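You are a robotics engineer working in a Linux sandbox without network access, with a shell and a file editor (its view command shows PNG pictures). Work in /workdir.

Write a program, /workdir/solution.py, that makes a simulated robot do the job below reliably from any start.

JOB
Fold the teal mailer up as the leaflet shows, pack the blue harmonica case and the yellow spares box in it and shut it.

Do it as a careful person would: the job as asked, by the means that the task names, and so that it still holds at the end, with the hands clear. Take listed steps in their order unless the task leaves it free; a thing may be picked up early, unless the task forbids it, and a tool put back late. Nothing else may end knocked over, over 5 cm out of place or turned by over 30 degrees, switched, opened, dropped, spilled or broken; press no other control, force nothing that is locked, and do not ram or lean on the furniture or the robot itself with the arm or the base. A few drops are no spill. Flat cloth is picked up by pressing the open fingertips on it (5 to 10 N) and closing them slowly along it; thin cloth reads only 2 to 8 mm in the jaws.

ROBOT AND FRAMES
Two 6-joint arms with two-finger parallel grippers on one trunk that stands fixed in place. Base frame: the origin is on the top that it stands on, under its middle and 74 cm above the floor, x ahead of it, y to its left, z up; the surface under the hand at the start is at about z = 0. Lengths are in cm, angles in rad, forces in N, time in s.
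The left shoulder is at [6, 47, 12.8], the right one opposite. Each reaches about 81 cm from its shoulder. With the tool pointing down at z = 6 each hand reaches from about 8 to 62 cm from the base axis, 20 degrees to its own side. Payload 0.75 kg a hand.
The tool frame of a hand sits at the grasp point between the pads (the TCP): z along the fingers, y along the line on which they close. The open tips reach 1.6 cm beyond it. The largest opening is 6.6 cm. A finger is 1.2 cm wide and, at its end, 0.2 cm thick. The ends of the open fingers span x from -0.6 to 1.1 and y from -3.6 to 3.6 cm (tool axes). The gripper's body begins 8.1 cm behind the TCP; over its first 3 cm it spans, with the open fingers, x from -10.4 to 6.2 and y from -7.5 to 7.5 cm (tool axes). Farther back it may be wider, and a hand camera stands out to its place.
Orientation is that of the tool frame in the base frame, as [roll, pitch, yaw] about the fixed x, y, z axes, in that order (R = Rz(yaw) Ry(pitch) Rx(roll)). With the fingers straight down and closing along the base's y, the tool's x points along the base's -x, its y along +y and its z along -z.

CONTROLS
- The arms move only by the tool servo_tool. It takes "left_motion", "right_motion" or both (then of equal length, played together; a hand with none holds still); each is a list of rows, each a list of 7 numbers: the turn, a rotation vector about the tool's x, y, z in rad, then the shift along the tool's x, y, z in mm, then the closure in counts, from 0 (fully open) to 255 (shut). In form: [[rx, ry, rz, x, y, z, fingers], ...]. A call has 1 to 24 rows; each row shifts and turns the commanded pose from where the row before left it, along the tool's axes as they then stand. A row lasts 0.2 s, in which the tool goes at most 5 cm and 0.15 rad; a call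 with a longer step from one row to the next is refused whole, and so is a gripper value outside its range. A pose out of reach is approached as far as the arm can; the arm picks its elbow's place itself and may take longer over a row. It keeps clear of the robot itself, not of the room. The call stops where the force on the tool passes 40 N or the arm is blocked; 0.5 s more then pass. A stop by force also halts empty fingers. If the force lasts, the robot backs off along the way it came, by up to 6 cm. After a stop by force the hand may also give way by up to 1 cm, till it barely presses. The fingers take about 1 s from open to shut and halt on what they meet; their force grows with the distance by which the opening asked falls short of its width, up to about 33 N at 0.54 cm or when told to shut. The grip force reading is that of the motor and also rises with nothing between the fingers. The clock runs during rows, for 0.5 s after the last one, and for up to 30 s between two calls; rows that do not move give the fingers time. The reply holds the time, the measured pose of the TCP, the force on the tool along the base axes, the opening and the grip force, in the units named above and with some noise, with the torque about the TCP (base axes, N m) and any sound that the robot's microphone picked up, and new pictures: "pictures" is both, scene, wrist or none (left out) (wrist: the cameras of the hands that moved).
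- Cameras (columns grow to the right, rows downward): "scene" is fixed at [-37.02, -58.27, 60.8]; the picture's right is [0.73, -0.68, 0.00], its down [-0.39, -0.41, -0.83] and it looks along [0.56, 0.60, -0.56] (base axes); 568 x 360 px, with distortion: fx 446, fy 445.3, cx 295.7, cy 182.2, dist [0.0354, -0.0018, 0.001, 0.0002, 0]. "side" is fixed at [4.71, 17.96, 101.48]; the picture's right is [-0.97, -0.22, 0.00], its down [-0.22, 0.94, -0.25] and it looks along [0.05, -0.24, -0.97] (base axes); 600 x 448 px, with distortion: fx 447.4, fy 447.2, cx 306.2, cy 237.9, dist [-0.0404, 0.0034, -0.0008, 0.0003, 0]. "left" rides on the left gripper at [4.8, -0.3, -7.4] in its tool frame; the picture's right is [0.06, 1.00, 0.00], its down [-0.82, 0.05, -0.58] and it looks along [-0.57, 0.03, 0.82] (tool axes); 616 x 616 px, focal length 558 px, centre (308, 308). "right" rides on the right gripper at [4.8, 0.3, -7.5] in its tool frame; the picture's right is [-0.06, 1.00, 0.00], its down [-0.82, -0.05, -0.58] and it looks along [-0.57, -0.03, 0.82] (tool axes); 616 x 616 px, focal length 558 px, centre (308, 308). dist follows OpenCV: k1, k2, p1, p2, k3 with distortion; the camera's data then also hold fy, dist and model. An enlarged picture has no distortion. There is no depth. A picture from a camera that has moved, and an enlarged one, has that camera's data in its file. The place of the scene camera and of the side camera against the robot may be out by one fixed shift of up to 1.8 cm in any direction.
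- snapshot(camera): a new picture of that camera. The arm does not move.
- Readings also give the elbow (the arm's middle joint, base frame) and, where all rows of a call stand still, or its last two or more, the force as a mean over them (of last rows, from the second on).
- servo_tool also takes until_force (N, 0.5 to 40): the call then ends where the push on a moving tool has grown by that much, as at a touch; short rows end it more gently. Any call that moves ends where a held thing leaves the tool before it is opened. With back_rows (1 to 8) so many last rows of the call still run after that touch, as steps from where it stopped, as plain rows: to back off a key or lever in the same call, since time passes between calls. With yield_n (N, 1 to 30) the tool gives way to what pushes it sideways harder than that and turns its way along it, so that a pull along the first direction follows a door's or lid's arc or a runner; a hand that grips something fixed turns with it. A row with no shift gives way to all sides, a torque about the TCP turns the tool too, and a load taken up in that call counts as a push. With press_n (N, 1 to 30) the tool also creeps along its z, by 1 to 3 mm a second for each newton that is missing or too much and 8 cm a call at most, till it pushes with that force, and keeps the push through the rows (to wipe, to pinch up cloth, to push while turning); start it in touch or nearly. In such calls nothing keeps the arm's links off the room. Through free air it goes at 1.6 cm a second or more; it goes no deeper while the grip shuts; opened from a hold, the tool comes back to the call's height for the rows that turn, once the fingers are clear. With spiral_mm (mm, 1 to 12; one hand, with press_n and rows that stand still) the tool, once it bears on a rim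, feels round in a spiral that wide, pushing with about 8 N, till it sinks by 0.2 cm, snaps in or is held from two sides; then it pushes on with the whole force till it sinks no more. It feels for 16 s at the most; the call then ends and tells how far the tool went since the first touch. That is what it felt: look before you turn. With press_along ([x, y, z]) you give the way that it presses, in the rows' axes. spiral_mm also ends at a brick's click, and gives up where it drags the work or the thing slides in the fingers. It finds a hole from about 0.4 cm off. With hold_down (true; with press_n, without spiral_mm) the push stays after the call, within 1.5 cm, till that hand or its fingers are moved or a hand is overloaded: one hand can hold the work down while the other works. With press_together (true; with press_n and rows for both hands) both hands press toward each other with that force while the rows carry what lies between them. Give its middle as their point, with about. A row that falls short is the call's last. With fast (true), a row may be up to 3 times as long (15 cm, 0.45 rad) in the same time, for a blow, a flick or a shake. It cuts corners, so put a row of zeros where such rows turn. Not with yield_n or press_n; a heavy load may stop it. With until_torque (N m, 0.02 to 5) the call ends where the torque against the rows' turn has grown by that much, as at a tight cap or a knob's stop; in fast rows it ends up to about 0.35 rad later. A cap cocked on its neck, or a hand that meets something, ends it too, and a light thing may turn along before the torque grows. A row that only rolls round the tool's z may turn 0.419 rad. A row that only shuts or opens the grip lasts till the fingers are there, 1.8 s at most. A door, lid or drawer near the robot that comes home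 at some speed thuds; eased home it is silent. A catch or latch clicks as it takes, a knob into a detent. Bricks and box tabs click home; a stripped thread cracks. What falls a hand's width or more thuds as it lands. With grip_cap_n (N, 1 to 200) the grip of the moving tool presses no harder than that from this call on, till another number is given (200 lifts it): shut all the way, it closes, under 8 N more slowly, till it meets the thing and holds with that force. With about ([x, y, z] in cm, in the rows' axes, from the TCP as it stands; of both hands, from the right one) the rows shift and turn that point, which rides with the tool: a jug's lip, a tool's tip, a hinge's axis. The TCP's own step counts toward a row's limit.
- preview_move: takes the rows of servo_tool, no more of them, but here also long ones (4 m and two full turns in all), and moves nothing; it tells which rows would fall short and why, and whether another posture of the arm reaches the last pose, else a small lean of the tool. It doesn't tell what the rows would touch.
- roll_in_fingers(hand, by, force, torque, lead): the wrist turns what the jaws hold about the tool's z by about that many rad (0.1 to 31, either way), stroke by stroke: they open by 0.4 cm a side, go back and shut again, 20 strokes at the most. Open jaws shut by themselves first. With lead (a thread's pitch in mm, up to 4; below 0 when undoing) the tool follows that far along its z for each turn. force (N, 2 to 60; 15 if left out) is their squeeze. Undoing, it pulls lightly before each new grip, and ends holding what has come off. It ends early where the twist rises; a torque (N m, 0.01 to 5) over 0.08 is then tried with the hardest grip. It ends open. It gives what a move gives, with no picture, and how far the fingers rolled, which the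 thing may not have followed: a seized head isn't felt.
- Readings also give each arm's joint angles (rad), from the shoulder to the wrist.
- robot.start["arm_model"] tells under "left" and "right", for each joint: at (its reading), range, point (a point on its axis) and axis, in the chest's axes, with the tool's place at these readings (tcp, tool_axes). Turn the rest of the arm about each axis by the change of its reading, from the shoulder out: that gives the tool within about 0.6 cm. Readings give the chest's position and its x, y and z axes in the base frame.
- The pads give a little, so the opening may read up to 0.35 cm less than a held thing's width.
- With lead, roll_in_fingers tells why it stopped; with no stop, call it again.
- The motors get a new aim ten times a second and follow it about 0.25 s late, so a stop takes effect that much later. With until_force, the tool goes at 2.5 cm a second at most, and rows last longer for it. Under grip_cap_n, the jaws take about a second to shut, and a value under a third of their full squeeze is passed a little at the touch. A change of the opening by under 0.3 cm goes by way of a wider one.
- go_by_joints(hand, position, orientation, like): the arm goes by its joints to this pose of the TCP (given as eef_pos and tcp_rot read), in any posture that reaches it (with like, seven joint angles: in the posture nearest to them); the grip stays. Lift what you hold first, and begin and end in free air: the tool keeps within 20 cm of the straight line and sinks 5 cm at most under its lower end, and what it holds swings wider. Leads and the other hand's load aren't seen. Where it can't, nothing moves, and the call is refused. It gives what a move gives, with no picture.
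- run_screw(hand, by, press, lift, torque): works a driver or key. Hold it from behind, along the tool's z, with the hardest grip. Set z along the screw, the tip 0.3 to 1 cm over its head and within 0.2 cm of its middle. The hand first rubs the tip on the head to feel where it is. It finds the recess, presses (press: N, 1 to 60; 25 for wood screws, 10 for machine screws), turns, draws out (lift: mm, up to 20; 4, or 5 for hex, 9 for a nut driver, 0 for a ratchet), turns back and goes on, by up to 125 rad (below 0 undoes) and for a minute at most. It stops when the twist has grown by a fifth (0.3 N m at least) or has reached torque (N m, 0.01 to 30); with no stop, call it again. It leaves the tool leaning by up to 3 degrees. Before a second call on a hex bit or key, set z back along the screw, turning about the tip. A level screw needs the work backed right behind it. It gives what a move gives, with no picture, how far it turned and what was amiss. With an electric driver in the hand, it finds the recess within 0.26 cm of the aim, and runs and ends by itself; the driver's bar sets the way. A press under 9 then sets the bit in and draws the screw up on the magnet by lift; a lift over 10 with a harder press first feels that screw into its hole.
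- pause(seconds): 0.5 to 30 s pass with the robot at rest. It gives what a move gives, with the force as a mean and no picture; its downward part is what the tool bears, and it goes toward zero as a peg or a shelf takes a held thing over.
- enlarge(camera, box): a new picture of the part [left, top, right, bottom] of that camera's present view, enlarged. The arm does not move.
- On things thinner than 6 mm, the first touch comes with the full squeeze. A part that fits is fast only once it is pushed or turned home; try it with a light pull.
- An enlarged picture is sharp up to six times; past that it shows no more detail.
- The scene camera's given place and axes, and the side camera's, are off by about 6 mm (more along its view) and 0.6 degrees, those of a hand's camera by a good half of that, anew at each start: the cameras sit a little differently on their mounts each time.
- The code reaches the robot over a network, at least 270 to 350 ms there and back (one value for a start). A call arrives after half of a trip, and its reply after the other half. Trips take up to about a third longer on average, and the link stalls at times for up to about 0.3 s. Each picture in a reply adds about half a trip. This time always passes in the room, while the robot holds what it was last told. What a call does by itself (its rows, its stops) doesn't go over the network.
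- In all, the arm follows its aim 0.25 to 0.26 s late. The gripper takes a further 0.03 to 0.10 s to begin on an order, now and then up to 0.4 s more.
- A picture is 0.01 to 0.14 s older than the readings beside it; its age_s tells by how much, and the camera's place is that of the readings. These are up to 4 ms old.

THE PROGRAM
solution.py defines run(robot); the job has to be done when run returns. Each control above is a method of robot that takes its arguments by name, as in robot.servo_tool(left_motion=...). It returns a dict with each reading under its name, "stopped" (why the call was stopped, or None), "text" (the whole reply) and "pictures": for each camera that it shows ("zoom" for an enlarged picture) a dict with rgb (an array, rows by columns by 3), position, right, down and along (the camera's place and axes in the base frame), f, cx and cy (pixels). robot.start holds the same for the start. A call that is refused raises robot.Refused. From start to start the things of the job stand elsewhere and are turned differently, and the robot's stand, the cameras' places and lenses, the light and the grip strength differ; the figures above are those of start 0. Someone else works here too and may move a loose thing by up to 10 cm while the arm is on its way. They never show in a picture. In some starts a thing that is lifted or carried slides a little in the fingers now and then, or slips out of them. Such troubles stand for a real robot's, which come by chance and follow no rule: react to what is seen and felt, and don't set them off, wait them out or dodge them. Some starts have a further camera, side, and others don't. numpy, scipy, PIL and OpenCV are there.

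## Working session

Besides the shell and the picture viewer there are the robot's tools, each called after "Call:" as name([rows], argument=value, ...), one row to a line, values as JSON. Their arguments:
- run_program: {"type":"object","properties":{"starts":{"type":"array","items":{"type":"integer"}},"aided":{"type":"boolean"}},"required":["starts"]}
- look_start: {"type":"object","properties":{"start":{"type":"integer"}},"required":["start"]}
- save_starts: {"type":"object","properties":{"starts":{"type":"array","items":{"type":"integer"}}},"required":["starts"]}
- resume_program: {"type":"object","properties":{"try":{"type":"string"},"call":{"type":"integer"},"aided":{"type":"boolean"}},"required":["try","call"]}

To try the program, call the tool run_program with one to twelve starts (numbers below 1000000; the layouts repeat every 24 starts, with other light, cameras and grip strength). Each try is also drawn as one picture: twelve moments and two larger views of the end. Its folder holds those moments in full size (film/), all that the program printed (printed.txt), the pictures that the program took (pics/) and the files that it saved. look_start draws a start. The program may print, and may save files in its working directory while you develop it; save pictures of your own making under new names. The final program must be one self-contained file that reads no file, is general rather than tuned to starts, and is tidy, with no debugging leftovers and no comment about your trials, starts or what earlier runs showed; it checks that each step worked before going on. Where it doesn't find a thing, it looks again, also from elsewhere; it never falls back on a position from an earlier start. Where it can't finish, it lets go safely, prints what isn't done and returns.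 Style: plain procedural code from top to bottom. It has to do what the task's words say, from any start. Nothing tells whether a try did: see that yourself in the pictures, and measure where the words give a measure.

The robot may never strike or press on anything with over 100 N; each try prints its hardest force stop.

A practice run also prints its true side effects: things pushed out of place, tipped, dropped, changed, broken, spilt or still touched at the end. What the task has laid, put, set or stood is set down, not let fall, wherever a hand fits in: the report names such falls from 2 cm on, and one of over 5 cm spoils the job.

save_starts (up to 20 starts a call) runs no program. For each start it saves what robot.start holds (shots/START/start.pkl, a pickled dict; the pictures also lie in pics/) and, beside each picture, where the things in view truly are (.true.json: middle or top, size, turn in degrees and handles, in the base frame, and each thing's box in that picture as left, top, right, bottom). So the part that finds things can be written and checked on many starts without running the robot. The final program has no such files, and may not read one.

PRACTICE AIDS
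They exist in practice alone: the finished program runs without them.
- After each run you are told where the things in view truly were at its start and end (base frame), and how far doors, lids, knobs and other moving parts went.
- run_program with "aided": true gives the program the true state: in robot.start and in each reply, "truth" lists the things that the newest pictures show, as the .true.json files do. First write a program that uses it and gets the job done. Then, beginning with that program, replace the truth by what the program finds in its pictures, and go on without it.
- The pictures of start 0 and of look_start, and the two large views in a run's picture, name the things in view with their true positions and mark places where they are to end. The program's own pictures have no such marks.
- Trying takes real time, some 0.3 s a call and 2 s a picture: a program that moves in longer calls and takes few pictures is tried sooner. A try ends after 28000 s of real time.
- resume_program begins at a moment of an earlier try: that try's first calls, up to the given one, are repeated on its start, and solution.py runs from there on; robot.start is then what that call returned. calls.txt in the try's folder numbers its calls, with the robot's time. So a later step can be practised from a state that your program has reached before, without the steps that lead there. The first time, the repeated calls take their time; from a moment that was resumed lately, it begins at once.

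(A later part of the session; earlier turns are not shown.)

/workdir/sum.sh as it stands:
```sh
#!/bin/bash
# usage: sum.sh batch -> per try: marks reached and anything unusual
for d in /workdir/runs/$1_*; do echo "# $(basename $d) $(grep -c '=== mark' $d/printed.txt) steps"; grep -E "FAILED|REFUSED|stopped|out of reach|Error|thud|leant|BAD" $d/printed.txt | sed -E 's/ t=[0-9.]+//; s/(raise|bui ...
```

Call:
run_program(starts=[163,165,166,124,132,110,149,152], aided=true)

```text
start 163: the program ran to its end; ended at 458 s after 233 calls; force stops 0; side effects: harp mailer left side is still touched; harp mailer left inner is still touched; picture: runs/073_start163/film.png
truly, at the start (base frame, cm): teal mailer middle [11.0, -16.4, 0.2], turned -84.0 degrees; blue harmonica case middle [8.4, 33.5, 1.8], turned 5.0 degrees; teal mailer inside top [11.4, -16.4, 0.3], turned -84.0 degrees; yellow spares box middle [9.0, 26.3, 1.3], turned 5.0 degrees; teal mailer tuck flap middle [38.1, -13.7, 0.2], turned to -0.0 degrees (shut 90.0, open 0.0); teal mailer left lid wing middle [28.1, -2.7, 0.2], turned to 0.0 degrees (shut 90.0, open 0.0); teal mailer lid middle [29.3, -14.6, 0.2], turned to -0.0 degrees (shut 90.0, open 0.0); mailer leaflet middle [55.2, -18.7, 13.3], turned -89.0 degrees; teal mailer left back ear middle [18.9, -3.1, 0.2], turned to 0.0 degrees (shut 90.0, open 0.0); teal mailer back wall middle [20.3, -15.5, 0.2], turned to -0.0 degrees (shut 90.0, open 0.0); teal mailer right lid wing middle [30.5, -26.5, 0.2], turned to 0.0 degrees (shut 90.0, open 0.0); red patch lead middle [41.2, 24.2, 0.3]; teal mailer right back ear middle [21.4, -28.0, 0.2], turned to 0.0 degrees (shut 90.0, open 0.0); teal mailer left outer wall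 middle [9.6, -2.5, 0.2], turned to -0.0 degrees (shut 90.0, open 0.0); teal mailer left wall top middle [9.2, 1.5, 0.2], turned to 0.0 degrees (shut 90.0, open 0.0); teal mailer left inner wall middle [8.8, 5.4, 0.2], turned to 0.0 degrees (shut 90.0, open 0.0)
truly, at the end (base frame, cm): teal mailer middle [22.9, -16.8, 0.3], turned -89.0 degrees; blue harmonica case middle [8.4, 33.5, 1.8], turned 5.0 degrees; teal mailer inside top [23.3, -16.8, 0.4], turned -89.0 degrees; yellow spares box middle [9.0, 26.3, 1.3], turned 5.0 degrees; teal mailer left outer wall middle [22.7, -6.4, 3.8], turned to 89.7 degrees (shut 90.0, open 0.0); teal mailer left inner wall middle [22.7, -7.1, 3.9], turned to 95.0 degrees (shut 90.0, open 0.0); teal mailer left front ear middle [19.5, -6.8, 3.7], turned to 89.5 degrees (shut 90.0, open 0.0); teal mailer left wall top middle [22.7, -6.7, 7.5], turned to 85.4 degrees (shut 90.0, open 0.0); teal mailer left back ear middle [26.0, -6.7, 3.7], turned to 89.5 degrees (shut 90.0, open 0.0); teal mailer right front ear middle [16.9, -29.4, 3.9], turned to -11.7 degrees (shut 90.0, open 0.0); teal mailer front wall middle [17.2, -16.9, 3.9], turned to 88.9 degrees (shut 90.0, open 0.0); teal mailer right lid wing middle [29.2, -28.5, 13.2], turned to 0.3 degrees (shut 90.0, open 0.0); teal mailer left lid wing middle [28.7, -4.7, 12.9], turned to 1.4 degrees (shut 90.0, open 0.0); teal mailer back wall middle [28.7, -16.7, 3.9], turned to 88.1 degrees (shut 90.0, open 0.0); teal mailer lid middle [28.9, -16.6, 13.1], turned to 0.2 degrees (shut 90.0, open 0.0); teal mailer right outer wall middle [23.2, -30.8, 0.4], turned to 0.1 degrees (shut 90.0, open 0.0)
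truly, parts that move: teal mailer tuck flap turns from 90 (shut) to 0 (open) degrees: -0 at the start, -0 to -0 on the way, -0 at the end; teal mailer left lid wing turns from 90 (shut) to 0 (open) degrees: 0 at the start, 0 to 2.9 on the way, 1.4 at the end; teal mailer lid turns from 90 (shut) to 0 (open) degrees: -0 at the start, -0.1 to 0.2 on the way, 0.2 at the end; teal mailer left back ear turns from 90 (shut) to 0 (open) degrees: 0 at the start, -44.5 to 151.7 on the way, 89.5 at the end; teal mailer back wall turns from 90 (shut) to 0 (open) degrees: -0 at the start, -0.1 to 150.1 on the way, 88.1 at the end; teal mailer right lid wing turns from 90 (shut) to 0 (open) degrees: 0 at the start, 0 to 0.4 on the way, 0.3 at the end; teal mailer right back ear turns from 90 (shut) to 0 (open) degrees: 0 at the start, -36.2 to 0.2 on the way, -16.4 at the end; teal mailer left outer wall turns from 90 (shut) to 0 (open) degrees: -0 at the start, -0.1 to 90 on the way, 89.7 at the end

start 165: the program ran to its end; ended at 546 s after 298 calls; force stops 0; side effects: harp mailer left side is still touched; harp mailer left inner is still touched; picture: runs/073_start165/film.png
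truly, at the start (base frame, cm): teal mailer middle [11.9, -18.1, 0.2], turned -79.0 degrees; blue harmonica case middle [8.6, 22.3, 1.8], turned 177.0 degrees; teal mailer inside top [12.3, -18.0, 0.3], turned -79.0 degrees; yellow spares box middle [9.0, 29.5, 1.3], turned 177.0 degrees; teal mailer lid middle [30.0, -14.6, 0.2], turned to -0.0 degrees (shut 90.0, open 0.0); teal mailer tuck flap middle [38.6, -12.9, 0.2], turned to -0.0 degrees (shut 90.0, open 0.0); red patch lead middle [41.2, 24.2, 0.3]; teal mailer left lid wing middle [27.7, -2.9, 0.2], turned to 0.0 degrees (shut 90.0, open 0.0); teal mailer back wall middle [21.1, -16.3, 0.2], turned to -0.0 degrees (shut 90.0, open 0.0); red plug middle [50.9, 21.8, 0.6], turned -90.0 degrees; teal mailer right lid wing middle [32.3, -26.3, 0.2], turned to 0.0 degrees (shut 90.0, open 0.0); mailer leaflet middle [56.0, -9.8, 13.3], turned -77.0 degrees; red plug middle [50.9, 26.4, 0.6], turned -90.0 degrees; teal mailer left back ear middle [18.5, -4.1, 0.2], turned to 0.0 degrees (shut 90.0, open 0.0); teal mailer right back ear middle [23.3, -28.6, 0.2], turned to 0.0 degrees (shut 90.0, open 0.0); red t-shirt middle [39.7, 43.3, 4.8], its own corners (two of the hem, then the upper outer ends) [[39.0, 52.7, 0.7], [41.7, 42.3, 0.6], [26.8, 51.3, 1.6], [45.7, 50.2, 0.5]], the middle of its top edge [36.5, 32.2, 0.8], 12% lying open
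truly, at the end (base frame, cm): teal mailer middle [23.0, -16.9, 0.2], turned -89.0 degrees; blue harmonica case middle [8.6, 22.3, 1.8], turned 177.0 degrees; teal mailer inside top [23.4, -16.9, 0.3], turned -89.0 degrees; yellow spares box middle [9.0, 29.5, 1.3], turned 177.0 degrees; teal mailer left front ear middle [19.7, -6.9, 3.7], turned to 89.5 degrees (shut 90.0, open 0.0); teal mailer left outer wall middle [22.8, -6.5, 3.8], turned to 90.0 degrees (shut 90.0, open 0.0); teal mailer left inner wall middle [22.9, -7.2, 3.9], turned to 95.3 degrees (shut 90.0, open 0.0); teal mailer left wall top middle [22.9, -6.9, 7.5], turned to 85.1 degrees (shut 90.0, open 0.0); teal mailer left back ear middle [26.3, -6.8, 3.9], turned to 89.5 degrees (shut 90.0, open 0.0); teal mailer right front ear middle [16.9, -29.4, 3.7], turned to -10.8 degrees (shut 90.0, open 0.0); teal mailer front wall middle [17.2, -16.9, 3.8], turned to 88.9 degrees (shut 90.0, open 0.0); teal mailer back wall middle [28.9, -16.8, 3.8], turned to 84.7 degrees (shut 90.0, open 0.0); teal mailer right lid wing middle [29.9, -28.7, 12.8], turned to 0.2 degrees (shut 90.0, open 0.0); teal mailer left lid wing middle [29.6, -4.9, 12.8], turned to 1.4 degrees (shut 90.0, open 0.0); teal mailer lid middle [29.8, -16.8, 12.9], turned to 0.1 degrees (shut 90.0, open 0.0); teal mailer right outer wall middle [23.1, -30.9, 0.2], turned to 0.0 degrees (shut 90.0, open 0.0)
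truly, parts that move: teal mailer lid turns from 90 (shut) to 0 (open) degrees: -0 at the start, -0.2 to 3.3 on the way, 0.1 at the end; teal mailer tuck flap turns from 90 (shut) to 0 (open) degrees: -0 at the start, -0 to -0 on the way, -0 at the end; teal mailer left lid wing turns from 90 (shut) to 0 (open) degrees: 0 at the start, 0 to 2.2 on the way, 1.4 at the end; teal mailer back wall turns from 90 (shut) to 0 (open) degrees: -0 at the start, -0 to 148.6 on the way, 84.7 at the end; teal mailer right lid wing turns from 90 (shut) to 0 (open) degrees: 0 at the start, 0 to 0.3 on the way, 0.2 at the end; teal mailer left back ear turns from 90 (shut) to 0 (open) degrees: 0 at the start, -40.7 to 161 on the way, 89.5 at the end; teal mailer right back ear turns from 90 (shut) to 0 (open) degrees: 0 at the start, -28.4 to 0.2 on the way, -8.5 at the end; teal mailer left inner wall turns from 90 (shut) to 0 (open) degrees: 0 at the start, 0 to 109.7 on the way, 95.3 at the end

start 166: the program ran to its end; ended at 535 s after 289 calls; force stops 0; side effects: harp mailer left side is still touched; harp mailer left inner is still touched; picture: runs/073_start166/film.png
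truly, at the start (base frame, cm): teal mailer middle [2.3, -19.6, 0.2], turned -67.0 degrees; blue harmonica case middle [6.5, 27.7, 1.8], turned -61.0 degrees; teal mailer inside top [2.7, -19.5, 0.3], turned -67.0 degrees; yellow spares box middle [0.1, 24.3, 1.3], turned -61.0 degrees; blue plug middle [45.9, -52.8, 0.6], turned -90.0 degrees; blue patch lead middle [36.2, -55.1, 0.3]; teal mailer tuck flap middle [27.4, -9.0, 0.2], turned to -0.0 degrees (shut 90.0, open 0.0); blue plug middle [45.9, -57.4, 0.6], turned -90.0 degrees; teal mailer left lid wing middle [14.6, -1.5, 0.2], turned to 0.0 degrees (shut 90.0, open 0.0); trackball ball middle [22.4, -55.5, 3.1], turned 96.0 degrees; teal mailer lid middle [19.3, -12.4, 0.2], turned to -0.0 degrees (shut 90.0, open 0.0); small white dish middle [22.4, -55.5, 1.0], turned -84.0 degrees; mailer leaflet middle [50.0, -17.7, 13.3], turned -95.0 degrees; red patch lead middle [36.2, 24.2, 0.3]; teal mailer left back ear middle [5.8, -4.5, 0.2], turned to 0.0 degrees (shut 90.0, open 0.0); green t-shirt middle [31.9, -73.9, 5.0], its own corners (two of the hem, then the upper outer ends) [[27.6, -83.7, 0.6], [29.5, -80.5, 0.5], [35.9, -83.5, 3.4], [34.4, -83.5, 0.8]], the middle of its top edge [34.0, -68.0, 8.3], 13% lying open
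truly, at the end (base frame, cm): teal mailer middle [23.5, -17.3, 0.2], turned -91.0 degrees; blue harmonica case middle [6.5, 27.7, 1.8], turned -61.0 degrees; teal mailer inside top [23.9, -17.3, 0.3], turned -91.0 degrees; yellow spares box middle [0.1, 24.3, 1.3], turned -61.0 degrees; teal mailer left outer wall middle [23.7, -6.9, 3.8], turned to 89.7 degrees (shut 90.0, open 0.0); teal mailer left inner wall middle [23.7, -7.6, 3.9], turned to 95.0 degrees (shut 90.0, open 0.0); teal mailer left front ear middle [20.6, -7.2, 3.7], turned to 89.5 degrees (shut 90.0, open 0.0); teal mailer left wall top middle [23.7, -7.3, 7.5], turned to 85.3 degrees (shut 90.0, open 0.0); teal mailer left back ear middle [27.1, -7.3, 3.8], turned to 89.5 degrees (shut 90.0, open 0.0); teal mailer right front ear middle [17.2, -29.7, 3.7], turned to -11.3 degrees (shut 90.0, open 0.0); teal mailer front wall middle [17.9, -17.2, 3.8], turned to 89.7 degrees (shut 90.0, open 0.0); teal mailer back wall middle [29.4, -17.4, 3.8], turned to 86.1 degrees (shut 90.0, open 0.0); teal mailer right lid wing middle [29.9, -29.3, 12.9], turned to 0.3 degrees (shut 90.0, open 0.0); teal mailer left lid wing middle [30.2, -5.5, 12.9], turned to 1.4 degrees (shut 90.0, open 0.0); teal mailer lid middle [30.1, -17.4, 12.9], turned to -0.1 degrees (shut 90.0, open 0.0); teal mailer right outer wall middle [23.3, -31.3, 0.2], turned to 0.2 degrees (shut 90.0, open 0.0)
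truly, parts that move: teal mailer tuck flap turns from 90 (shut) to 0 (open) degrees: -0 at the start, -0 to -0 on the way, 0 at the end; teal mailer left lid wing turns from 90 (shut) to 0 (open) degrees: 0 at the start, 0 to 2.3 on the way, 1.4 at the end; teal mailer lid turns from 90 (shut) to 0 (open) degrees: -0 at the start, -0.2 to 0.3 on the way, -0.1 at the end; teal mailer left back ear turns from 90 (shut) to 0 (open) degrees: 0 at the start, -43 to 150.5 on the way, 89.5 at the end; teal mailer right lid wing turns from 90 (shut) to 0 (open) degrees: 0 at the start, 0 to 0.4 on the way, 0.3 at the end; teal mailer right back ear turns from 90 (shut) to 0 (open) degrees: 0 at the start, -29.4 to 0.2 on the way, -10.9 at the end; teal mailer right inner wall turns from 90 (shut) to 0 (open) degrees: 0 at the start, 0 to 1.1 on the way, 0.8 at the end; teal mailer right wall top turns from 90 (shut) to 0 (open) degrees: 0 at the start, -1 to 1.8 on the way, -0.2 at the end

start 124: the program ran to its end; ended at 434 s after 216 calls; force stops 0; side effects: harp mailer left side is still touched; harp mailer left inner is still touched; picture: runs/073_start124/film.png
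truly, at the start (base frame, cm): teal mailer middle [11.0, -18.4, 0.2], turned -93.0 degrees; blue harmonica case middle [12.3, 27.1, 1.8], turned -75.0 degrees; teal mailer inside top [11.4, -18.4, 0.3], turned -93.0 degrees; yellow spares box middle [5.3, 25.2, 1.3], turned -75.0 degrees; teal mailer tuck flap middle [38.1, -19.9, 0.2], turned to -0.0 degrees (shut 90.0, open 0.0); mailer leaflet middle [56.5, -9.5, 13.3], turned -71.0 degrees; teal mailer lid middle [29.4, -19.4, 0.2], turned to -0.0 degrees (shut 90.0, open 0.0); teal mailer left lid wing middle [30.0, -7.5, 0.2], turned to 0.0 degrees (shut 90.0, open 0.0); red patch lead middle [41.2, 24.2, 0.3]; teal mailer right lid wing middle [28.6, -31.3, 0.2], turned to 0.0 degrees (shut 90.0, open 0.0); teal mailer back wall middle [20.3, -18.9, 0.2], turned to -0.0 degrees (shut 90.0, open 0.0); teal mailer left back ear middle [20.8, -6.4, 0.2], turned to 0.0 degrees (shut 90.0, open 0.0); red plug middle [50.9, 21.8, 0.6], turned -90.0 degrees; teal mailer left inner wall middle [12.2, 3.5, 0.2], turned to 0.0 degrees (shut 90.0, open 0.0); red plug middle [50.9, 26.4, 0.6], turned -90.0 degrees; teal mailer left wall top middle [12.0, -0.4, 0.2], turned to 0.0 degrees (shut 90.0, open 0.0)
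truly, at the end (base frame, cm): teal mailer middle [23.4, -17.0, 0.2], turned -90.0 degrees; blue harmonica case middle [12.3, 27.1, 1.8], turned -75.0 degrees; teal mailer inside top [23.8, -17.0, 0.3], turned -90.0 degrees; yellow spares box middle [5.3, 25.2, 1.3], turned -75.0 degrees; teal mailer left front ear middle [20.3, -6.9, 3.7], turned to 89.5 degrees (shut 90.0, open 0.0); teal mailer left outer wall middle [23.5, -6.6, 3.8], turned to 89.9 degrees (shut 90.0, open 0.0); teal mailer left inner wall middle [23.5, -7.3, 3.9], turned to 95.9 degrees (shut 90.0, open 0.0); teal mailer left back ear middle [26.6, -7.0, 3.7], turned to 89.5 degrees (shut 90.0, open 0.0); teal mailer left wall top middle [23.5, -7.0, 7.5], turned to 84.5 degrees (shut 90.0, open 0.0); teal mailer right front ear middle [17.1, -29.4, 3.7], turned to -11.7 degrees (shut 90.0, open 0.0); teal mailer front wall middle [17.7, -16.9, 3.8], turned to 88.6 degrees (shut 90.0, open 0.0); teal mailer right lid wing middle [29.1, -28.9, 12.9], turned to 0.1 degrees (shut 90.0, open 0.0); teal mailer back wall middle [29.1, -17.0, 3.8], turned to 89.5 degrees (shut 90.0, open 0.0); teal mailer left lid wing middle [29.2, -5.1, 12.9], turned to 1.4 degrees (shut 90.0, open 0.0); teal mailer lid middle [29.2, -17.0, 13.0], turned to 0.0 degrees (shut 90.0, open 0.0); teal mailer right outer wall middle [23.3, -31.0, 0.2], turned to 0.4 degrees (shut 90.0, open 0.0)
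truly, parts that move: teal mailer tuck flap turns from 90 (shut) to 0 (open) degrees: -0 at the start, -0 to -0 on the way, -0 at the end; teal mailer lid turns from 90 (shut) to 0 (open) degrees: -0 at the start, -0.1 to -0 on the way, 0 at the end; teal mailer left lid wing turns from 90 (shut) to 0 (open) degrees: 0 at the start, 0 to 2 on the way, 1.4 at the end; teal mailer right lid wing turns from 90 (shut) to 0 (open) degrees: 0 at the start, 0 to 0.1 on the way, 0.1 at the end; teal mailer back wall turns from 90 (shut) to 0 (open) degrees: -0 at the start, -0 to 150.1 on the way, 89.5 at the end; teal mailer left back ear turns from 90 (shut) to 0 (open) degrees: 0 at the start, -45.8 to 153.4 on the way, 89.5 at the end; teal mailer left inner wall turns from 90 (shut) to 0 (open) degrees: 0 at the start, 0 to 110.1 on the way, 95.9 at the end; teal mailer left wall top turns from 90 (shut) to 0 (open) degrees: 0 at the start, 0 to 99.3 on the way, 84.5 at the end

start 132: the program ran to its end; ended at 431 s after 221 calls; force stops 0; side effects: harp mailer left side is still touched; harp mailer left inner is still touched; picture: runs/073_start132/film.png
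truly, at the start (base frame, cm): teal mailer middle [10.3, -16.6, 0.2], turned -100.0 degrees; blue harmonica case middle [13.0, 24.1, 1.8], turned 1.0 degrees; teal mailer inside top [10.7, -16.7, 0.3], turned -100.0 degrees; yellow spares box middle [13.1, 16.9, 1.3], turned 1.0 degrees; teal mailer tuck flap middle [37.1, -21.3, 0.2], turned to -0.0 degrees (shut 90.0, open 0.0); teal mailer lid middle [28.4, -19.8, 0.2], turned to -0.0 degrees (shut 90.0, open 0.0); mailer leaflet middle [56.1, -18.2, 13.3], turned -83.0 degrees; teal mailer right lid wing middle [26.4, -31.5, 0.2], turned to 0.0 degrees (shut 90.0, open 0.0); teal mailer left lid wing middle [30.4, -8.0, 0.2], turned to 0.0 degrees (shut 90.0, open 0.0); red patch lead middle [41.2, 24.2, 0.3]; teal mailer back wall middle [19.5, -18.2, 0.2], turned to -0.0 degrees (shut 90.0, open 0.0); teal mailer left back ear middle [21.4, -5.8, 0.2], turned to 0.0 degrees (shut 90.0, open 0.0); red plug middle [50.9, 21.8, 0.6], turned -90.0 degrees; teal mailer left inner wall middle [14.0, 5.0, 0.2], turned to 0.0 degrees (shut 90.0, open 0.0); teal mailer right back ear middle [17.2, -30.5, 0.2], turned to 0.0 degrees (shut 90.0, open 0.0); teal mailer left wall top middle [13.4, 1.1, 0.2], turned to 0.0 degrees (shut 90.0, open 0.0)
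truly, at the end (base frame, cm): teal mailer middle [23.1, -17.0, 0.2], turned -90.0 degrees; blue harmonica case middle [13.0, 24.1, 1.8], turned 1.0 degrees; teal mailer inside top [23.5, -17.0, 0.3], turned -90.0 degrees; yellow spares box middle [13.1, 16.9, 1.3], turned 1.0 degrees; teal mailer left outer wall middle [23.0, -6.7, 3.8], turned to 90.0 degrees (shut 90.0, open 0.0); teal mailer left front ear middle [19.8, -7.0, 3.7], turned to 89.6 degrees (shut 90.0, open 0.0); teal mailer left inner wall middle [23.0, -7.3, 3.9], turned to 94.9 degrees (shut 90.0, open 0.0); teal mailer left back ear middle [26.3, -7.0, 3.8], turned to 89.6 degrees (shut 90.0, open 0.0); teal mailer left wall top middle [23.0, -7.0, 7.5], turned to 85.5 degrees (shut 90.0, open 0.0); teal mailer right front ear middle [16.8, -29.5, 3.7], turned to -12.4 degrees (shut 90.0, open 0.0); teal mailer front wall middle [17.3, -17.0, 3.8], turned to 88.6 degrees (shut 90.0, open 0.0); teal mailer right lid wing middle [29.3, -28.9, 12.9], turned to 0.2 degrees (shut 90.0, open 0.0); teal mailer back wall middle [28.9, -17.0, 3.8], turned to 87.5 degrees (shut 90.0, open 0.0); teal mailer left lid wing middle [29.1, -5.1, 12.9], turned to 1.3 degrees (shut 90.0, open 0.0); teal mailer lid middle [29.2, -17.0, 12.9], turned to 0.4 degrees (shut 90.0, open 0.0); teal mailer right outer wall middle [23.1, -31.0, 0.2], turned to 0.1 degrees (shut 90.0, open 0.0)
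truly, parts that move: teal mailer tuck flap turns from 90 (shut) to 0 (open) degrees: -0 at the start, -0 to -0 on the way, -0 at the end; teal mailer lid turns from 90 (shut) to 0 (open) degrees: -0 at the start, -0.1 to 0.4 on the way, 0.4 at the end; teal mailer right lid wing turns from 90 (shut) to 0 (open) degrees: 0 at the start, 0 to 0.3 on the way, 0.2 at the end; teal mailer left lid wing turns from 90 (shut) to 0 (open) degrees: 0 at the start, 0 to 2.4 on the way, 1.3 at the end; teal mailer back wall turns from 90 (shut) to 0 (open) degrees: -0 at the start, -0 to 150.6 on the way, 87.5 at the end; teal mailer left back ear turns from 90 (shut) to 0 (open) degrees: 0 at the start, -45.6 to 154.6 on the way, 89.6 at the end; teal mailer left inner wall turns from 90 (shut) to 0 (open) degrees: 0 at the start, 0 to 107.3 on the way, 94.9 at the end; teal mailer right back ear turns from 90 (shut) to 0 (open) degrees: 0 at the start, -38.3 to 0.2 on the way, -17.2 at the end

start 110: the program ran to its end; ended at 451 s after 215 calls; force stops 0; side effects: harp mailer left side is still touched; harp mailer left inner is still touched; picture: runs/073_start110/film.png
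truly, at the start (base frame, cm): teal mailer middle [7.6, -18.4, 0.2], turned -112.0 degrees; blue harmonica case middle [14.8, 24.6, 1.8], turned 1.0 degrees; teal mailer inside top [8.0, -18.5, 0.3], turned -112.0 degrees; yellow spares box middle [15.0, 17.4, 1.3], turned 1.0 degrees; red patch lead middle [41.2, 24.2, 0.3]; red plug middle [50.9, 21.8, 0.6], turned -90.0 degrees; teal mailer left inner wall middle [15.7, 2.0, 0.2], turned to 0.0 degrees (shut 90.0, open 0.0); teal mailer left wall top middle [14.2, -1.7, 0.2], turned to 0.0 degrees (shut 90.0, open 0.0); goods tray middle [14.9, 21.0, 0.6], turned -89.0 degrees; red plug middle [50.9, 26.4, 0.6], turned -90.0 degrees; teal mailer left back ear middle [20.7, -10.1, 0.2], turned to 0.0 degrees (shut 90.0, open 0.0); teal mailer left lid wing middle [29.1, -14.1, 0.2], turned to 0.0 degrees (shut 90.0, open 0.0); teal mailer tuck flap middle [32.9, -28.4, 0.2], turned to -0.0 degrees (shut 90.0, open 0.0); mailer leaflet middle [55.0, -13.6, 13.3], turned -87.0 degrees; teal mailer lid middle [24.8, -25.2, 0.2], turned to -0.0 degrees (shut 90.0, open 0.0); teal mailer left outer wall middle [12.8, -5.4, 0.2], turned to -0.0 degrees (shut 90.0, open 0.0)
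truly, at the end (base frame, cm): teal mailer middle [23.4, -16.9, 0.2], turned -90.0 degrees; blue harmonica case middle [14.8, 24.6, 1.8], turned 1.0 degrees; teal mailer inside top [23.8, -16.9, 0.3], turned -90.0 degrees; yellow spares box middle [15.0, 17.4, 1.3], turned 1.0 degrees; teal mailer left outer wall middle [23.5, -6.5, 3.8], turned to 89.7 degrees (shut 90.0, open 0.0); teal mailer left inner wall middle [23.4, -7.2, 3.9], turned to 95.1 degrees (shut 90.0, open 0.0); teal mailer left front ear middle [20.3, -6.9, 3.7], turned to 89.5 degrees (shut 90.0, open 0.0); teal mailer left back ear middle [26.6, -6.9, 3.7], turned to 89.5 degrees (shut 90.0, open 0.0); teal mailer left wall top middle [23.4, -6.9, 7.5], turned to 85.3 degrees (shut 90.0, open 0.0); teal mailer right front ear middle [17.2, -29.3, 3.7], turned to -9.6 degrees (shut 90.0, open 0.0); teal mailer front wall middle [17.7, -16.8, 3.8], turned to 88.9 degrees (shut 90.0, open 0.0); teal mailer right lid wing middle [29.2, -28.8, 12.9], turned to 0.2 degrees (shut 90.0, open 0.0); teal mailer back wall middle [29.1, -16.9, 3.8], turned to 88.9 degrees (shut 90.0, open 0.0); teal mailer left lid wing middle [29.3, -5.0, 12.9], turned to 1.4 degrees (shut 90.0, open 0.0); teal mailer lid middle [29.3, -16.9, 13.0], turned to -0.0 degrees (shut 90.0, open 0.0); teal mailer right outer wall middle [23.3, -30.9, 0.2], turned to 0.1 degrees (shut 90.0, open 0.0)
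truly, parts that move: teal mailer left inner wall turns from 90 (shut) to 0 (open) degrees: 0 at the start, 0 to 109.7 on the way, 95.1 at the end; teal mailer left wall top turns from 90 (shut) to 0 (open) degrees: 0 at the start, 0 to 99 on the way, 85.3 at the end; teal mailer left back ear turns from 90 (shut) to 0 (open) degrees: 0 at the start, -45 to 155.1 on the way, 89.5 at the end; teal mailer left lid wing turns from 90 (shut) to 0 (open) degrees: 0 at the start, 0 to 1.9 on the way, 1.4 at the end; teal mailer tuck flap turns from 90 (shut) to 0 (open) degrees: -0 at the start, -0 to -0 on the way, -0 at the end; teal mailer lid turns from 90 (shut) to 0 (open) degrees: -0 at the start, -0 to 0.1 on the way, -0 at the end; teal mailer left outer wall turns from 90 (shut) to 0 (open) degrees: -0 at the start, -0.1 to 90.2 on the way, 89.7 at the end; teal mailer right lid wing turns from 90 (shut) to 0 (open) degrees: 0 at the start, 0 to 0.3 on the way, 0.2 at the end

start 149: the program ran to its end; ended at 485 s after 245 calls; force stops 0; side effects: harp mailer left side is still touched; harp mailer left inner is still touched; picture: runs/073_start149/film.png
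truly, at the start (base frame, cm): teal mailer middle [13.2, -13.6, 0.2], turned -102.0 degrees; blue harmonica case middle [14.0, 24.6, 1.8], turned 0.0 degrees; teal mailer inside top [13.6, -13.7, 0.3], turned -102.0 degrees; yellow spares box middle [14.0, 17.4, 1.3], turned 0.0 degrees; red patch lead middle [41.2, 24.2, 0.3]; teal mailer left lid wing middle [33.6, -5.6, 0.2], turned to 0.0 degrees (shut 90.0, open 0.0); teal mailer lid middle [31.3, -17.3, 0.2], turned to -0.0 degrees (shut 90.0, open 0.0); teal mailer left inner wall middle [17.6, 7.9, 0.2], turned to 0.0 degrees (shut 90.0, open 0.0); teal mailer left back ear middle [24.7, -3.2, 0.2], turned to 0.0 degrees (shut 90.0, open 0.0); teal mailer tuck flap middle [39.9, -19.0, 0.2], turned to -0.0 degrees (shut 90.0, open 0.0); teal mailer back wall middle [22.4, -15.5, 0.2], turned to -0.0 degrees (shut 90.0, open 0.0); teal mailer left wall top middle [16.8, 4.0, 0.2], turned to 0.0 degrees (shut 90.0, open 0.0); red plug middle [50.9, 21.8, 0.6], turned -90.0 degrees; mailer leaflet middle [54.9, -21.2, 13.3], turned -87.0 degrees; teal mailer left outer wall middle [16.0, 0.1, 0.2], turned to -0.0 degrees (shut 90.0, open 0.0); goods tray middle [14.0, 21.0, 0.6], turned -90.0 degrees
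truly, at the end (base frame, cm): teal mailer middle [23.2, -17.4, 0.2], turned -92.0 degrees; blue harmonica case middle [14.0, 24.6, 1.8], turned 0.0 degrees; teal mailer inside top [23.6, -17.4, 0.3], turned -92.0 degrees; yellow spares box middle [14.0, 17.4, 1.3], turned 0.0 degrees; teal mailer left outer wall middle [23.4, -7.1, 3.8], turned to 89.7 degrees (shut 90.0, open 0.0); teal mailer left inner wall middle [23.4, -7.7, 3.9], turned to 94.5 degrees (shut 90.0, open 0.0); teal mailer left front ear middle [20.2, -7.3, 3.7], turned to 89.5 degrees (shut 90.0, open 0.0); teal mailer left wall top middle [23.4, -7.4, 7.5], turned to 85.9 degrees (shut 90.0, open 0.0); teal mailer left back ear middle [26.7, -7.5, 3.8], turned to 89.5 degrees (shut 90.0, open 0.0); teal mailer right front ear middle [16.7, -29.7, 3.7], turned to -10.6 degrees (shut 90.0, open 0.0); teal mailer front wall middle [17.4, -17.3, 3.8], turned to 89.0 degrees (shut 90.0, open 0.0); teal mailer back wall middle [29.0, -17.6, 3.8], turned to 86.9 degrees (shut 90.0, open 0.0); teal mailer left lid wing middle [29.7, -5.7, 12.9], turned to 1.3 degrees (shut 90.0, open 0.0); teal mailer right lid wing middle [29.2, -29.5, 12.9], turned to 0.1 degrees (shut 90.0, open 0.0); teal mailer lid middle [29.5, -17.6, 12.9], turned to 0.0 degrees (shut 90.0, open 0.0); teal mailer right outer wall middle [22.8, -31.4, 0.2], turned to 0.2 degrees (shut 90.0, open 0.0)
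truly, parts that move: teal mailer left lid wing turns from 90 (shut) to 0 (open) degrees: 0 at the start, 0 to 2.6 on the way, 1.3 at the end; teal mailer lid turns from 90 (shut) to 0 (open) degrees: -0 at the start, -0.2 to 0.1 on the way, 0 at the end; teal mailer left inner wall turns from 90 (shut) to 0 (open) degrees: 0 at the start, 0 to 108.2 on the way, 94.5 at the end; teal mailer left back ear turns from 90 (shut) to 0 (open) degrees: 0 at the start, -43.2 to 150.4 on the way, 89.5 at the end; teal mailer tuck flap turns from 90 (shut) to 0 (open) degrees: -0 at the start, -0 to -0 on the way, -0 at the end; teal mailer back wall turns from 90 (shut) to 0 (open) degrees: -0 at the start, -0 to 149.5 on the way, 86.9 at the end; teal mailer left wall top turns from 90 (shut) to 0 (open) degrees: 0 at the start, 0 to 99.4 on the way, 85.9 at the end; teal mailer left outer wall turns from 90 (shut) to 0 (open) degrees: -0 at the start, -0.1 to 90.3 on the way, 89.7 at the end

start 152: the program ran to its end; ended at 506 s after 269 calls; force stops 0; side effects: harp mailer left side is still touched; harp mailer left inner is still touched; picture: runs/073_start152/film.png
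truly, at the start (base frame, cm): teal mailer middle [10.0, -18.7, 0.2], turned -60.0 degrees; blue harmonica case middle [13.8, 27.0, 1.8], turned -78.0 degrees; teal mailer inside top [10.3, -18.5, 0.3], turned -60.0 degrees; yellow spares box middle [6.8, 25.4, 1.3], turned -78.0 degrees; mailer leaflet middle [55.4, -21.7, 13.3], turned -102.0 degrees; red patch lead middle [41.2, 24.2, 0.3]; teal mailer right lid wing middle [31.9, -19.9, 0.2], turned to 0.0 degrees (shut 90.0, open 0.0); red plug middle [50.9, 21.8, 0.6], turned -90.0 degrees; red plug middle [50.9, 26.4, 0.6], turned -90.0 degrees; teal mailer right back ear middle [24.2, -25.0, 0.2], turned to 0.0 degrees (shut 90.0, open 0.0); teal mailer tuck flap middle [33.6, -5.2, 0.2], turned to -0.0 degrees (shut 90.0, open 0.0); teal mailer lid middle [26.0, -9.5, 0.2], turned to -0.0 degrees (shut 90.0, open 0.0); red t-shirt middle [39.7, 43.3, 4.8], its own corners (two of the hem, then the upper outer ends) [[39.0, 52.7, 0.7], [41.7, 42.3, 0.6], [26.8, 51.3, 1.6], [45.7, 50.2, 0.5]], the middle of its top edge [36.5, 32.2, 0.8], 12% lying open; teal mailer right inner wall middle [20.9, -37.7, 0.2], turned to 0.0 degrees (shut 90.0, open 0.0); teal mailer right wall top middle [18.9, -34.3, 0.2], turned to 0.0 degrees (shut 90.0, open 0.0); teal mailer right outer wall middle [16.9, -30.9, 0.2], turned to -0.0 degrees (shut 90.0, open 0.0)
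truly, at the end (base frame, cm): teal mailer middle [23.1, -17.0, 0.2], turned -91.0 degrees; blue harmonica case middle [13.8, 27.0, 1.8], turned -78.0 degrees; teal mailer inside top [23.5, -17.0, 0.3], turned -91.0 degrees; yellow spares box middle [6.8, 25.4, 1.3], turned -78.0 degrees; teal mailer left outer wall middle [23.2, -6.6, 3.8], turned to 89.8 degrees (shut 90.0, open 0.0); teal mailer left inner wall middle [23.2, -7.3, 3.9], turned to 94.8 degrees (shut 90.0, open 0.0); teal mailer left front ear middle [20.1, -6.9, 3.7], turned to 89.5 degrees (shut 90.0, open 0.0); teal mailer left back ear middle [26.6, -7.0, 3.8], turned to 89.5 degrees (shut 90.0, open 0.0); teal mailer left wall top middle [23.2, -7.0, 7.5], turned to 85.6 degrees (shut 90.0, open 0.0); teal mailer right front ear middle [16.8, -29.4, 3.7], turned to -11.4 degrees (shut 90.0, open 0.0); teal mailer front wall middle [17.4, -16.9, 3.8], turned to 89.6 degrees (shut 90.0, open 0.0); teal mailer back wall middle [29.0, -17.0, 3.8], turned to 85.7 degrees (shut 90.0, open 0.0); teal mailer right lid wing middle [29.5, -29.0, 12.9], turned to 0.2 degrees (shut 90.0, open 0.0); teal mailer left lid wing middle [29.8, -5.1, 12.9], turned to 1.4 degrees (shut 90.0, open 0.0); teal mailer lid middle [29.7, -17.1, 12.9], turned to 0.1 degrees (shut 90.0, open 0.0); teal mailer right outer wall middle [22.9, -31.0, 0.2], turned to 0.3 degrees (shut 90.0, open 0.0)
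truly, parts that move: teal mailer right lid wing turns from 90 (shut) to 0 (open) degrees: 0 at the start, 0 to 0.3 on the way, 0.2 at the end; teal mailer right back ear turns from 90 (shut) to 0 (open) degrees: 0 at the start, -27.8 to 0.2 on the way, -10.3 at the end; teal mailer tuck flap turns from 90 (shut) to 0 (open) degrees: -0 at the start, -0 to -0 on the way, 0 at the end; teal mailer lid turns from 90 (shut) to 0 (open) degrees: -0 at the start, -0.3 to 0.2 on the way, 0.1 at the end; teal mailer right inner wall turns from 90 (shut) to 0 (open) degrees: 0 at the start, 0 to 0.9 on the way, 0.7 at the end; teal mailer right wall top turns from 90 (shut) to 0 (open) degrees: 0 at the start, -0.8 to 1.3 on the way, 0.1 at the end; teal mailer right outer wall turns from 90 (shut) to 0 (open) degrees: -0 at the start, -1.2 to 2.2 on the way, 0.3 at the end; teal mailer left lid wing turns from 90 (shut) to 0 (open) degrees: 0 at the start, 0 to 2.7 on the way, 1.4 at the end
```

```bash
cd /workdir && for d in runs/073_*; do echo "$d ears: $(grep -E '^SEE.*fold_ears' $d/printed.txt | grep -oE 'LBE=[-0-9/na]+' | tr '\n' ' ') nudges $(grep -cE '^SEE.*nudge' $d/printed.txt) click at $(grep click $d/printed.txt | grep -oE 'roll_[a-z]+:[0-9]+' | tr '\n' ' ')"; done; ./sum.sh 073 | grep -v '^#'; echo; echo "pries per run (back, front, sides):"; for d in runs/068_* runs/070_* runs/073_*; do L=$(grep -oE 'pry:[0-9]+' $d/printed.txt | sort -u | tail -1); echo -n "$(basename $d | cut -c10-):$(awk -v L="$L " 'index($0,L){n++} /=== mark (raise|build)/{printf "%d",n; n=0}' $d/printed.txt) "; done; echo; cat src/*.py > solution.py; cp solution.py dev/solution_074.py; grep -n -i -E "truth|open\(|pickle|debug|trial|start [0-9]|imwrite|save" solution.py; python3 -m pyflakes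 solution.py 2>&1 | head -3; awk 'length>130' solution.py | wc -l
```

```text
runs/073_start110 ears: LBE=-13/-13 LBE=92/89  nudges 1 click at roll_side:1121 
runs/073_start124 ears: LBE=-17/-15 LBE=90/88  nudges 1 click at roll_side:1121 
runs/073_start132 ears: LBE=-13/-14 LBE=92/89  nudges 1 click at roll_side:1121 
runs/073_start149 ears: LBE=-11/-12 LBE=90/86  nudges 1 click at roll_side:1121 
runs/073_start152 ears: LBE=-10/-12 LBE=87/85  nudges 1 click at roll_side:1121 
runs/073_start163 ears: LBE=-15/-14 LBE=90/87  nudges 1 click at roll_side:1121 
runs/073_start165 ears: LBE=-10/-10 LBE=85/83 LBE=96/94  nudges 1 click at roll_side:1121 
runs/073_start166 ears: LBE=-11/-12 LBE=88/86  nudges 1 click at roll_side:1121 

pries per run (back, front, sides):
145:1111 146:1111 147:1111 148:1111 149:1111 150:1111 151:1111 152:1111 153:1111 154:1111 155:1111 156:1111 159:1111 160:1111 163:1111 165:11 166:1111 168:1111 110:111 124:111 132:111 149:111 152:111 163:111 165:111 166:111 
python3.13: No module named pyflakes
0
```

Call:
run_program(starts=[169,170,171,172,173,174,175,176,177,178,179,180])

```text
start 169: the program ran to its end; ended at 1007 s after 531 calls; force stops 0; side effects: none; picture: runs/074_start169/film.png
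truly, at the start (base frame, cm): teal mailer middle [5.3, -17.5, 0.2], turned -75.0 degrees; blue harmonica case middle [7.8, 24.4, 1.8], turned 1.0 degrees; teal mailer inside top [5.7, -17.4, 0.3], turned -75.0 degrees; yellow spares box middle [7.9, 17.2, 1.3], turned 1.0 degrees; teal mailer tuck flap middle [31.7, -10.6, 0.2], turned to -0.0 degrees (shut 90.0, open 0.0); teal mailer left lid wing middle [20.1, -1.3, 0.2], turned to 0.0 degrees (shut 90.0, open 0.0); mailer leaflet middle [50.9, -14.8, 13.3], turned -98.0 degrees; red patch lead middle [36.2, 24.2, 0.3]; red plug middle [45.9, 21.8, 0.6], turned -90.0 degrees; teal mailer lid middle [23.2, -12.8, 0.2], turned to -0.0 degrees (shut 90.0, open 0.0); red plug middle [45.9, 26.4, 0.6], turned -90.0 degrees; teal mailer left back ear middle [11.0, -3.0, 0.2], turned to 0.0 degrees (shut 90.0, open 0.0); teal mailer right lid wing middle [26.2, -24.3, 0.2], turned to 0.0 degrees (shut 90.0, open 0.0); teal mailer back wall middle [14.3, -15.1, 0.2], turned to -0.0 degrees (shut 90.0, open 0.0); teal mailer right back ear middle [17.4, -27.3, 0.2], turned to 0.0 degrees (shut 90.0, open 0.0); goods tray middle [7.8, 20.8, 0.6], turned -89.0 degrees
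truly, at the end (base frame, cm): teal mailer middle [25.9, -2.4, 0.2], turned -89.0 degrees; blue harmonica case middle [24.4, -2.6, 1.7], turned 90.0 degrees; teal mailer inside top [26.3, -2.4, 0.3], turned -89.0 degrees; yellow spares box middle [29.5, -2.2, 1.2], turned 91.0 degrees; teal mailer left wall top middle [25.8, 7.6, 7.5], turned to 86.7 degrees (shut 90.0, open 0.0); teal mailer left outer wall middle [25.8, 7.9, 3.8], turned to 89.6 degrees (shut 90.0, open 0.0); teal mailer left lid wing middle [26.0, 6.8, 4.5], turned to 89.2 degrees (shut 90.0, open 0.0); teal mailer left back ear middle [28.8, 7.6, 3.6], turned to 89.5 degrees (shut 90.0, open 0.0); teal mailer left inner wall middle [25.8, 7.2, 3.9], turned to 92.8 degrees (shut 90.0, open 0.0); teal mailer left front ear middle [22.6, 7.6, 3.7], turned to 89.5 degrees (shut 90.0, open 0.0); red patch lead middle [36.2, 24.2, 0.3]; trackball ball middle [23.1, -52.9, 3.1], turned 84.0 degrees; teal mailer lid middle [26.0, -2.4, 7.2], turned to 91.4 degrees (shut 90.0, open 0.0); small white dish middle [23.1, -52.9, 1.0], turned -96.0 degrees; red plug middle [45.9, 21.8, 0.6], turned -90.0 degrees; teal mailer back wall middle [31.5, -2.3, 3.8], turned to 91.0 degrees (shut 90.0, open 0.0)
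truly, parts that move: teal mailer tuck flap turns from 90 (shut) to 0 (open) degrees: -0 at the start, -1 to 105.4 on the way, 88.2 at the end; teal mailer left lid wing turns from 90 (shut) to 0 (open) degrees: 0 at the start, -13.8 to 112.2 on the way, 89.2 at the end; teal mailer lid turns from 90 (shut) to 0 (open) degrees: -0 at the start, -2 to 92.5 on the way, 91.4 at the end; teal mailer left back ear turns from 90 (shut) to 0 (open) degrees: 0 at the start, -42.6 to 152.3 on the way, 89.5 at the end; teal mailer right lid wing turns from 90 (shut) to 0 (open) degrees: 0 at the start, -1.2 to 106.4 on the way, 89.2 at the end; teal mailer back wall turns from 90 (shut) to 0 (open) degrees: -0 at the start, -0 to 148.9 on the way, 91 at the end; teal mailer right back ear turns from 90 (shut) to 0 (open) degrees: 0 at the start, -30.7 to 152.1 on the way, 89.5 at the end; teal mailer right inner wall turns from 90 (shut) to 0 (open) degrees: 0 at the start, -0.1 to 107.9 on the way, 94.5 at the end
The mailer is folded, packed and shut.

start 170: the program ran to its end; ended at 944 s after 505 calls; force stops 0; side effects: none; picture: runs/074_start170/film.png
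truly, at the start (base frame, cm): teal mailer middle [5.2, -18.7, 0.2], turned -89.0 degrees; blue harmonica case middle [18.1, 23.7, 1.8], turned -1.0 degrees; teal mailer inside top [5.6, -18.7, 0.3], turned -89.0 degrees; yellow spares box middle [18.0, 16.5, 1.3], turned -1.0 degrees; teal mailer left lid wing middle [23.5, -6.6, 0.2], turned to 0.0 degrees (shut 90.0, open 0.0); red patch lead middle [41.2, 24.2, 0.3]; teal mailer tuck flap middle [32.5, -18.5, 0.2], turned to -0.0 degrees (shut 90.0, open 0.0); teal mailer left back ear middle [14.3, -6.1, 0.2], turned to 0.0 degrees (shut 90.0, open 0.0); mailer leaflet middle [55.6, -17.2, 13.3], turned -79.0 degrees; red plug middle [50.9, 21.9, 0.6], turned -90.0 degrees; goods tray middle [18.1, 20.1, 0.6], turned -91.0 degrees; trackball ball middle [43.5, -45.7, 3.1], turned 86.0 degrees; teal mailer lid middle [23.7, -18.6, 0.2], turned to -0.0 degrees (shut 90.0, open 0.0); teal mailer right lid wing middle [23.7, -30.5, 0.2], turned to 0.0 degrees (shut 90.0, open 0.0); small white dish middle [43.5, -45.7, 1.0], turned -94.0 degrees; red plug middle [50.9, 26.4, 0.6], turned -90.0 degrees
truly, at the end (base frame, cm): teal mailer middle [24.8, -2.3, 0.2], turned -90.0 degrees; blue harmonica case middle [23.7, -2.3, 1.7], turned 89.0 degrees; teal mailer inside top [25.2, -2.3, 0.3], turned -90.0 degrees; yellow spares box middle [27.9, -2.2, 1.2], turned 90.0 degrees; teal mailer left wall top middle [24.8, 7.7, 7.5], turned to 86.0 degrees (shut 90.0, open 0.0); teal mailer left outer wall middle [24.8, 8.1, 3.8], turned to 89.6 degrees (shut 90.0, open 0.0); teal mailer left lid wing middle [25.1, 7.0, 4.5], turned to 89.2 degrees (shut 90.0, open 0.0); teal mailer left back ear middle [27.9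, 7.7, 3.6], turned to 89.5 degrees (shut 90.0, open 0.0); teal mailer left inner wall middle [24.8, 7.4, 3.9], turned to 93.5 degrees (shut 90.0, open 0.0); teal mailer left front ear middle [21.7, 7.7, 3.7], turned to 89.5 degrees (shut 90.0, open 0.0); goods tray middle [18.1, 20.1, 0.6], turned -91.0 degrees; red patch lead middle [41.2, 24.2, 0.3]; teal mailer lid middle [24.8, -2.3, 7.2], turned to 91.6 degrees (shut 90.0, open 0.0); trackball ball middle [43.5, -45.7, 3.1], turned 86.0 degrees; small white dish middle [43.5, -45.7, 1.0], turned -94.0 degrees; teal mailer back wall middle [30.4, -2.3, 3.8], turned to 90.8 degrees (shut 90.0, open 0.0)
truly, parts that move: teal mailer left lid wing turns from 90 (shut) to 0 (open) degrees: 0 at the start, -9.5 to 107.3 on the way, 89.2 at the end; teal mailer tuck flap turns from 90 (shut) to 0 (open) degrees: -0 at the start, -0.5 to 111.5 on the way, 88 at the end; teal mailer left back ear turns from 90 (shut) to 0 (open) degrees: 0 at the start, -42.7 to 149.4 on the way, 89.5 at the end; teal mailer lid turns from 90 (shut) to 0 (open) degrees: -0 at the start, -2 to 91.6 on the way, 91.6 at the end; teal mailer right lid wing turns from 90 (shut) to 0 (open) degrees: 0 at the start, -0.9 to 108.2 on the way, 89.2 at the end; teal mailer left inner wall turns from 90 (shut) to 0 (open) degrees: 0 at the start, 0 to 109.9 on the way, 93.5 at the end; teal mailer right back ear turns from 90 (shut) to 0 (open) degrees: 0 at the start, -31.3 to 149.5 on the way, 89.5 at the end; teal mailer right wall top turns from 90 (shut) to 0 (open) degrees: 0 at the start, -0.5 to 99.4 on the way, 88.2 at the end
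The mailer is folded, packed and shut.

start 171: the program ran to its end; ended at 953 s after 496 calls; force stops 0; side effects: none; picture: runs/074_start171/film.png
truly, at the start (base frame, cm): teal mailer middle [8.8, -18.4, 0.2], turned -90.0 degrees; blue harmonica case middle [6.7, 24.2, 1.8], turned 3.0 degrees; teal mailer inside top [9.2, -18.4, 0.3], turned -90.0 degrees; yellow spares box middle [7.0, 17.0, 1.3], turned 3.0 degrees; teal mailer left lid wing middle [27.1, -6.4, 0.2], turned to 0.0 degrees (shut 90.0, open 0.0); teal mailer left back ear middle [17.9, -5.9, 0.2], turned to 0.0 degrees (shut 90.0, open 0.0); mailer leaflet middle [49.3, -20.3, 13.3], turned -96.0 degrees; teal mailer right lid wing middle [27.2, -30.3, 0.2], turned to 0.0 degrees (shut 90.0, open 0.0); teal mailer tuck flap middle [36.0, -18.3, 0.2], turned to -0.0 degrees (shut 90.0, open 0.0); teal mailer lid middle [27.2, -18.4, 0.2], turned to -0.0 degrees (shut 90.0, open 0.0); teal mailer left wall top middle [8.7, -0.4, 0.2], turned to 0.0 degrees (shut 90.0, open 0.0); teal mailer left inner wall middle [8.7, 3.5, 0.2], turned to 0.0 degrees (shut 90.0, open 0.0); teal mailer left outer wall middle [8.7, -4.4, 0.2], turned to -0.0 degrees (shut 90.0, open 0.0); teal mailer back wall middle [18.1, -18.4, 0.2], turned to -0.0 degrees (shut 90.0, open 0.0); teal mailer right back ear middle [18.0, -30.9, 0.2], turned to 0.0 degrees (shut 90.0, open 0.0); red patch lead middle [36.2, 24.2, 0.3]
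truly, at the end (base frame, cm): teal mailer middle [24.6, -3.3, 0.2], turned -91.0 degrees; blue harmonica case middle [23.3, -3.3, 1.7], turned 88.0 degrees; teal mailer inside top [25.0, -3.3, 0.3], turned -91.0 degrees; yellow spares box middle [28.2, -3.3, 1.2], turned 89.0 degrees; teal mailer left wall top middle [24.8, 6.7, 7.5], turned to 86.0 degrees (shut 90.0, open 0.0); teal mailer left outer wall middle [24.8, 7.1, 3.8], turned to 89.6 degrees (shut 90.0, open 0.0); teal mailer left lid wing middle [25.0, 6.0, 4.5], turned to 89.2 degrees (shut 90.0, open 0.0); teal mailer left back ear middle [27.9, 6.7, 3.6], turned to 89.5 degrees (shut 90.0, open 0.0); teal mailer left inner wall middle [24.8, 6.4, 3.9], turned to 93.5 degrees (shut 90.0, open 0.0); teal mailer left front ear middle [21.3, 6.8, 3.9], turned to 89.5 degrees (shut 90.0, open 0.0); red patch lead middle [36.2, 24.2, 0.3]; trackball ball middle [20.3, -53.5, 3.1], turned 77.0 degrees; teal mailer lid middle [24.7, -3.3, 7.2], turned to 91.4 degrees (shut 90.0, open 0.0); small white dish middle [20.3, -53.5, 1.0], turned -103.0 degrees; teal mailer right wall top middle [24.5, -13.3, 7.5], turned to 84.9 degrees (shut 90.0, open 0.0); red plug middle [45.9, 21.9, 0.6], turned -90.0 degrees
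truly, parts that move: teal mailer left lid wing turns from 90 (shut) to 0 (open) degrees: 0 at the start, -11.6 to 105.8 on the way, 89.2 at the end; teal mailer left back ear turns from 90 (shut) to 0 (open) degrees: 0 at the start, -42.8 to 148.8 on the way, 89.5 at the end; teal mailer right lid wing turns from 90 (shut) to 0 (open) degrees: 0 at the start, -1 to 105.7 on the way, 89.2 at the end; teal mailer tuck flap turns from 90 (shut) to 0 (open) degrees: -0 at the start, -1.2 to 108.2 on the way, 88.1 at the end; teal mailer lid turns from 90 (shut) to 0 (open) degrees: -0 at the start, -2.8 to 92.5 on the way, 91.4 at the end; teal mailer left wall top turns from 90 (shut) to 0 (open) degrees: 0 at the start, 0 to 99.3 on the way, 86 at the end; teal mailer left inner wall turns from 90 (shut) to 0 (open) degrees: 0 at the start, 0 to 109.3 on the way, 93.5 at the end; teal mailer left outer wall turns from 90 (shut) to 0 (open) degrees: -0 at the start, -0.1 to 90.3 on the way, 89.6 at the end
The mailer is folded, packed and shut.

start 172: the program ran to its end; ended at 937 s after 480 calls; force stops 0; side effects: none; picture: runs/074_start172/film.png
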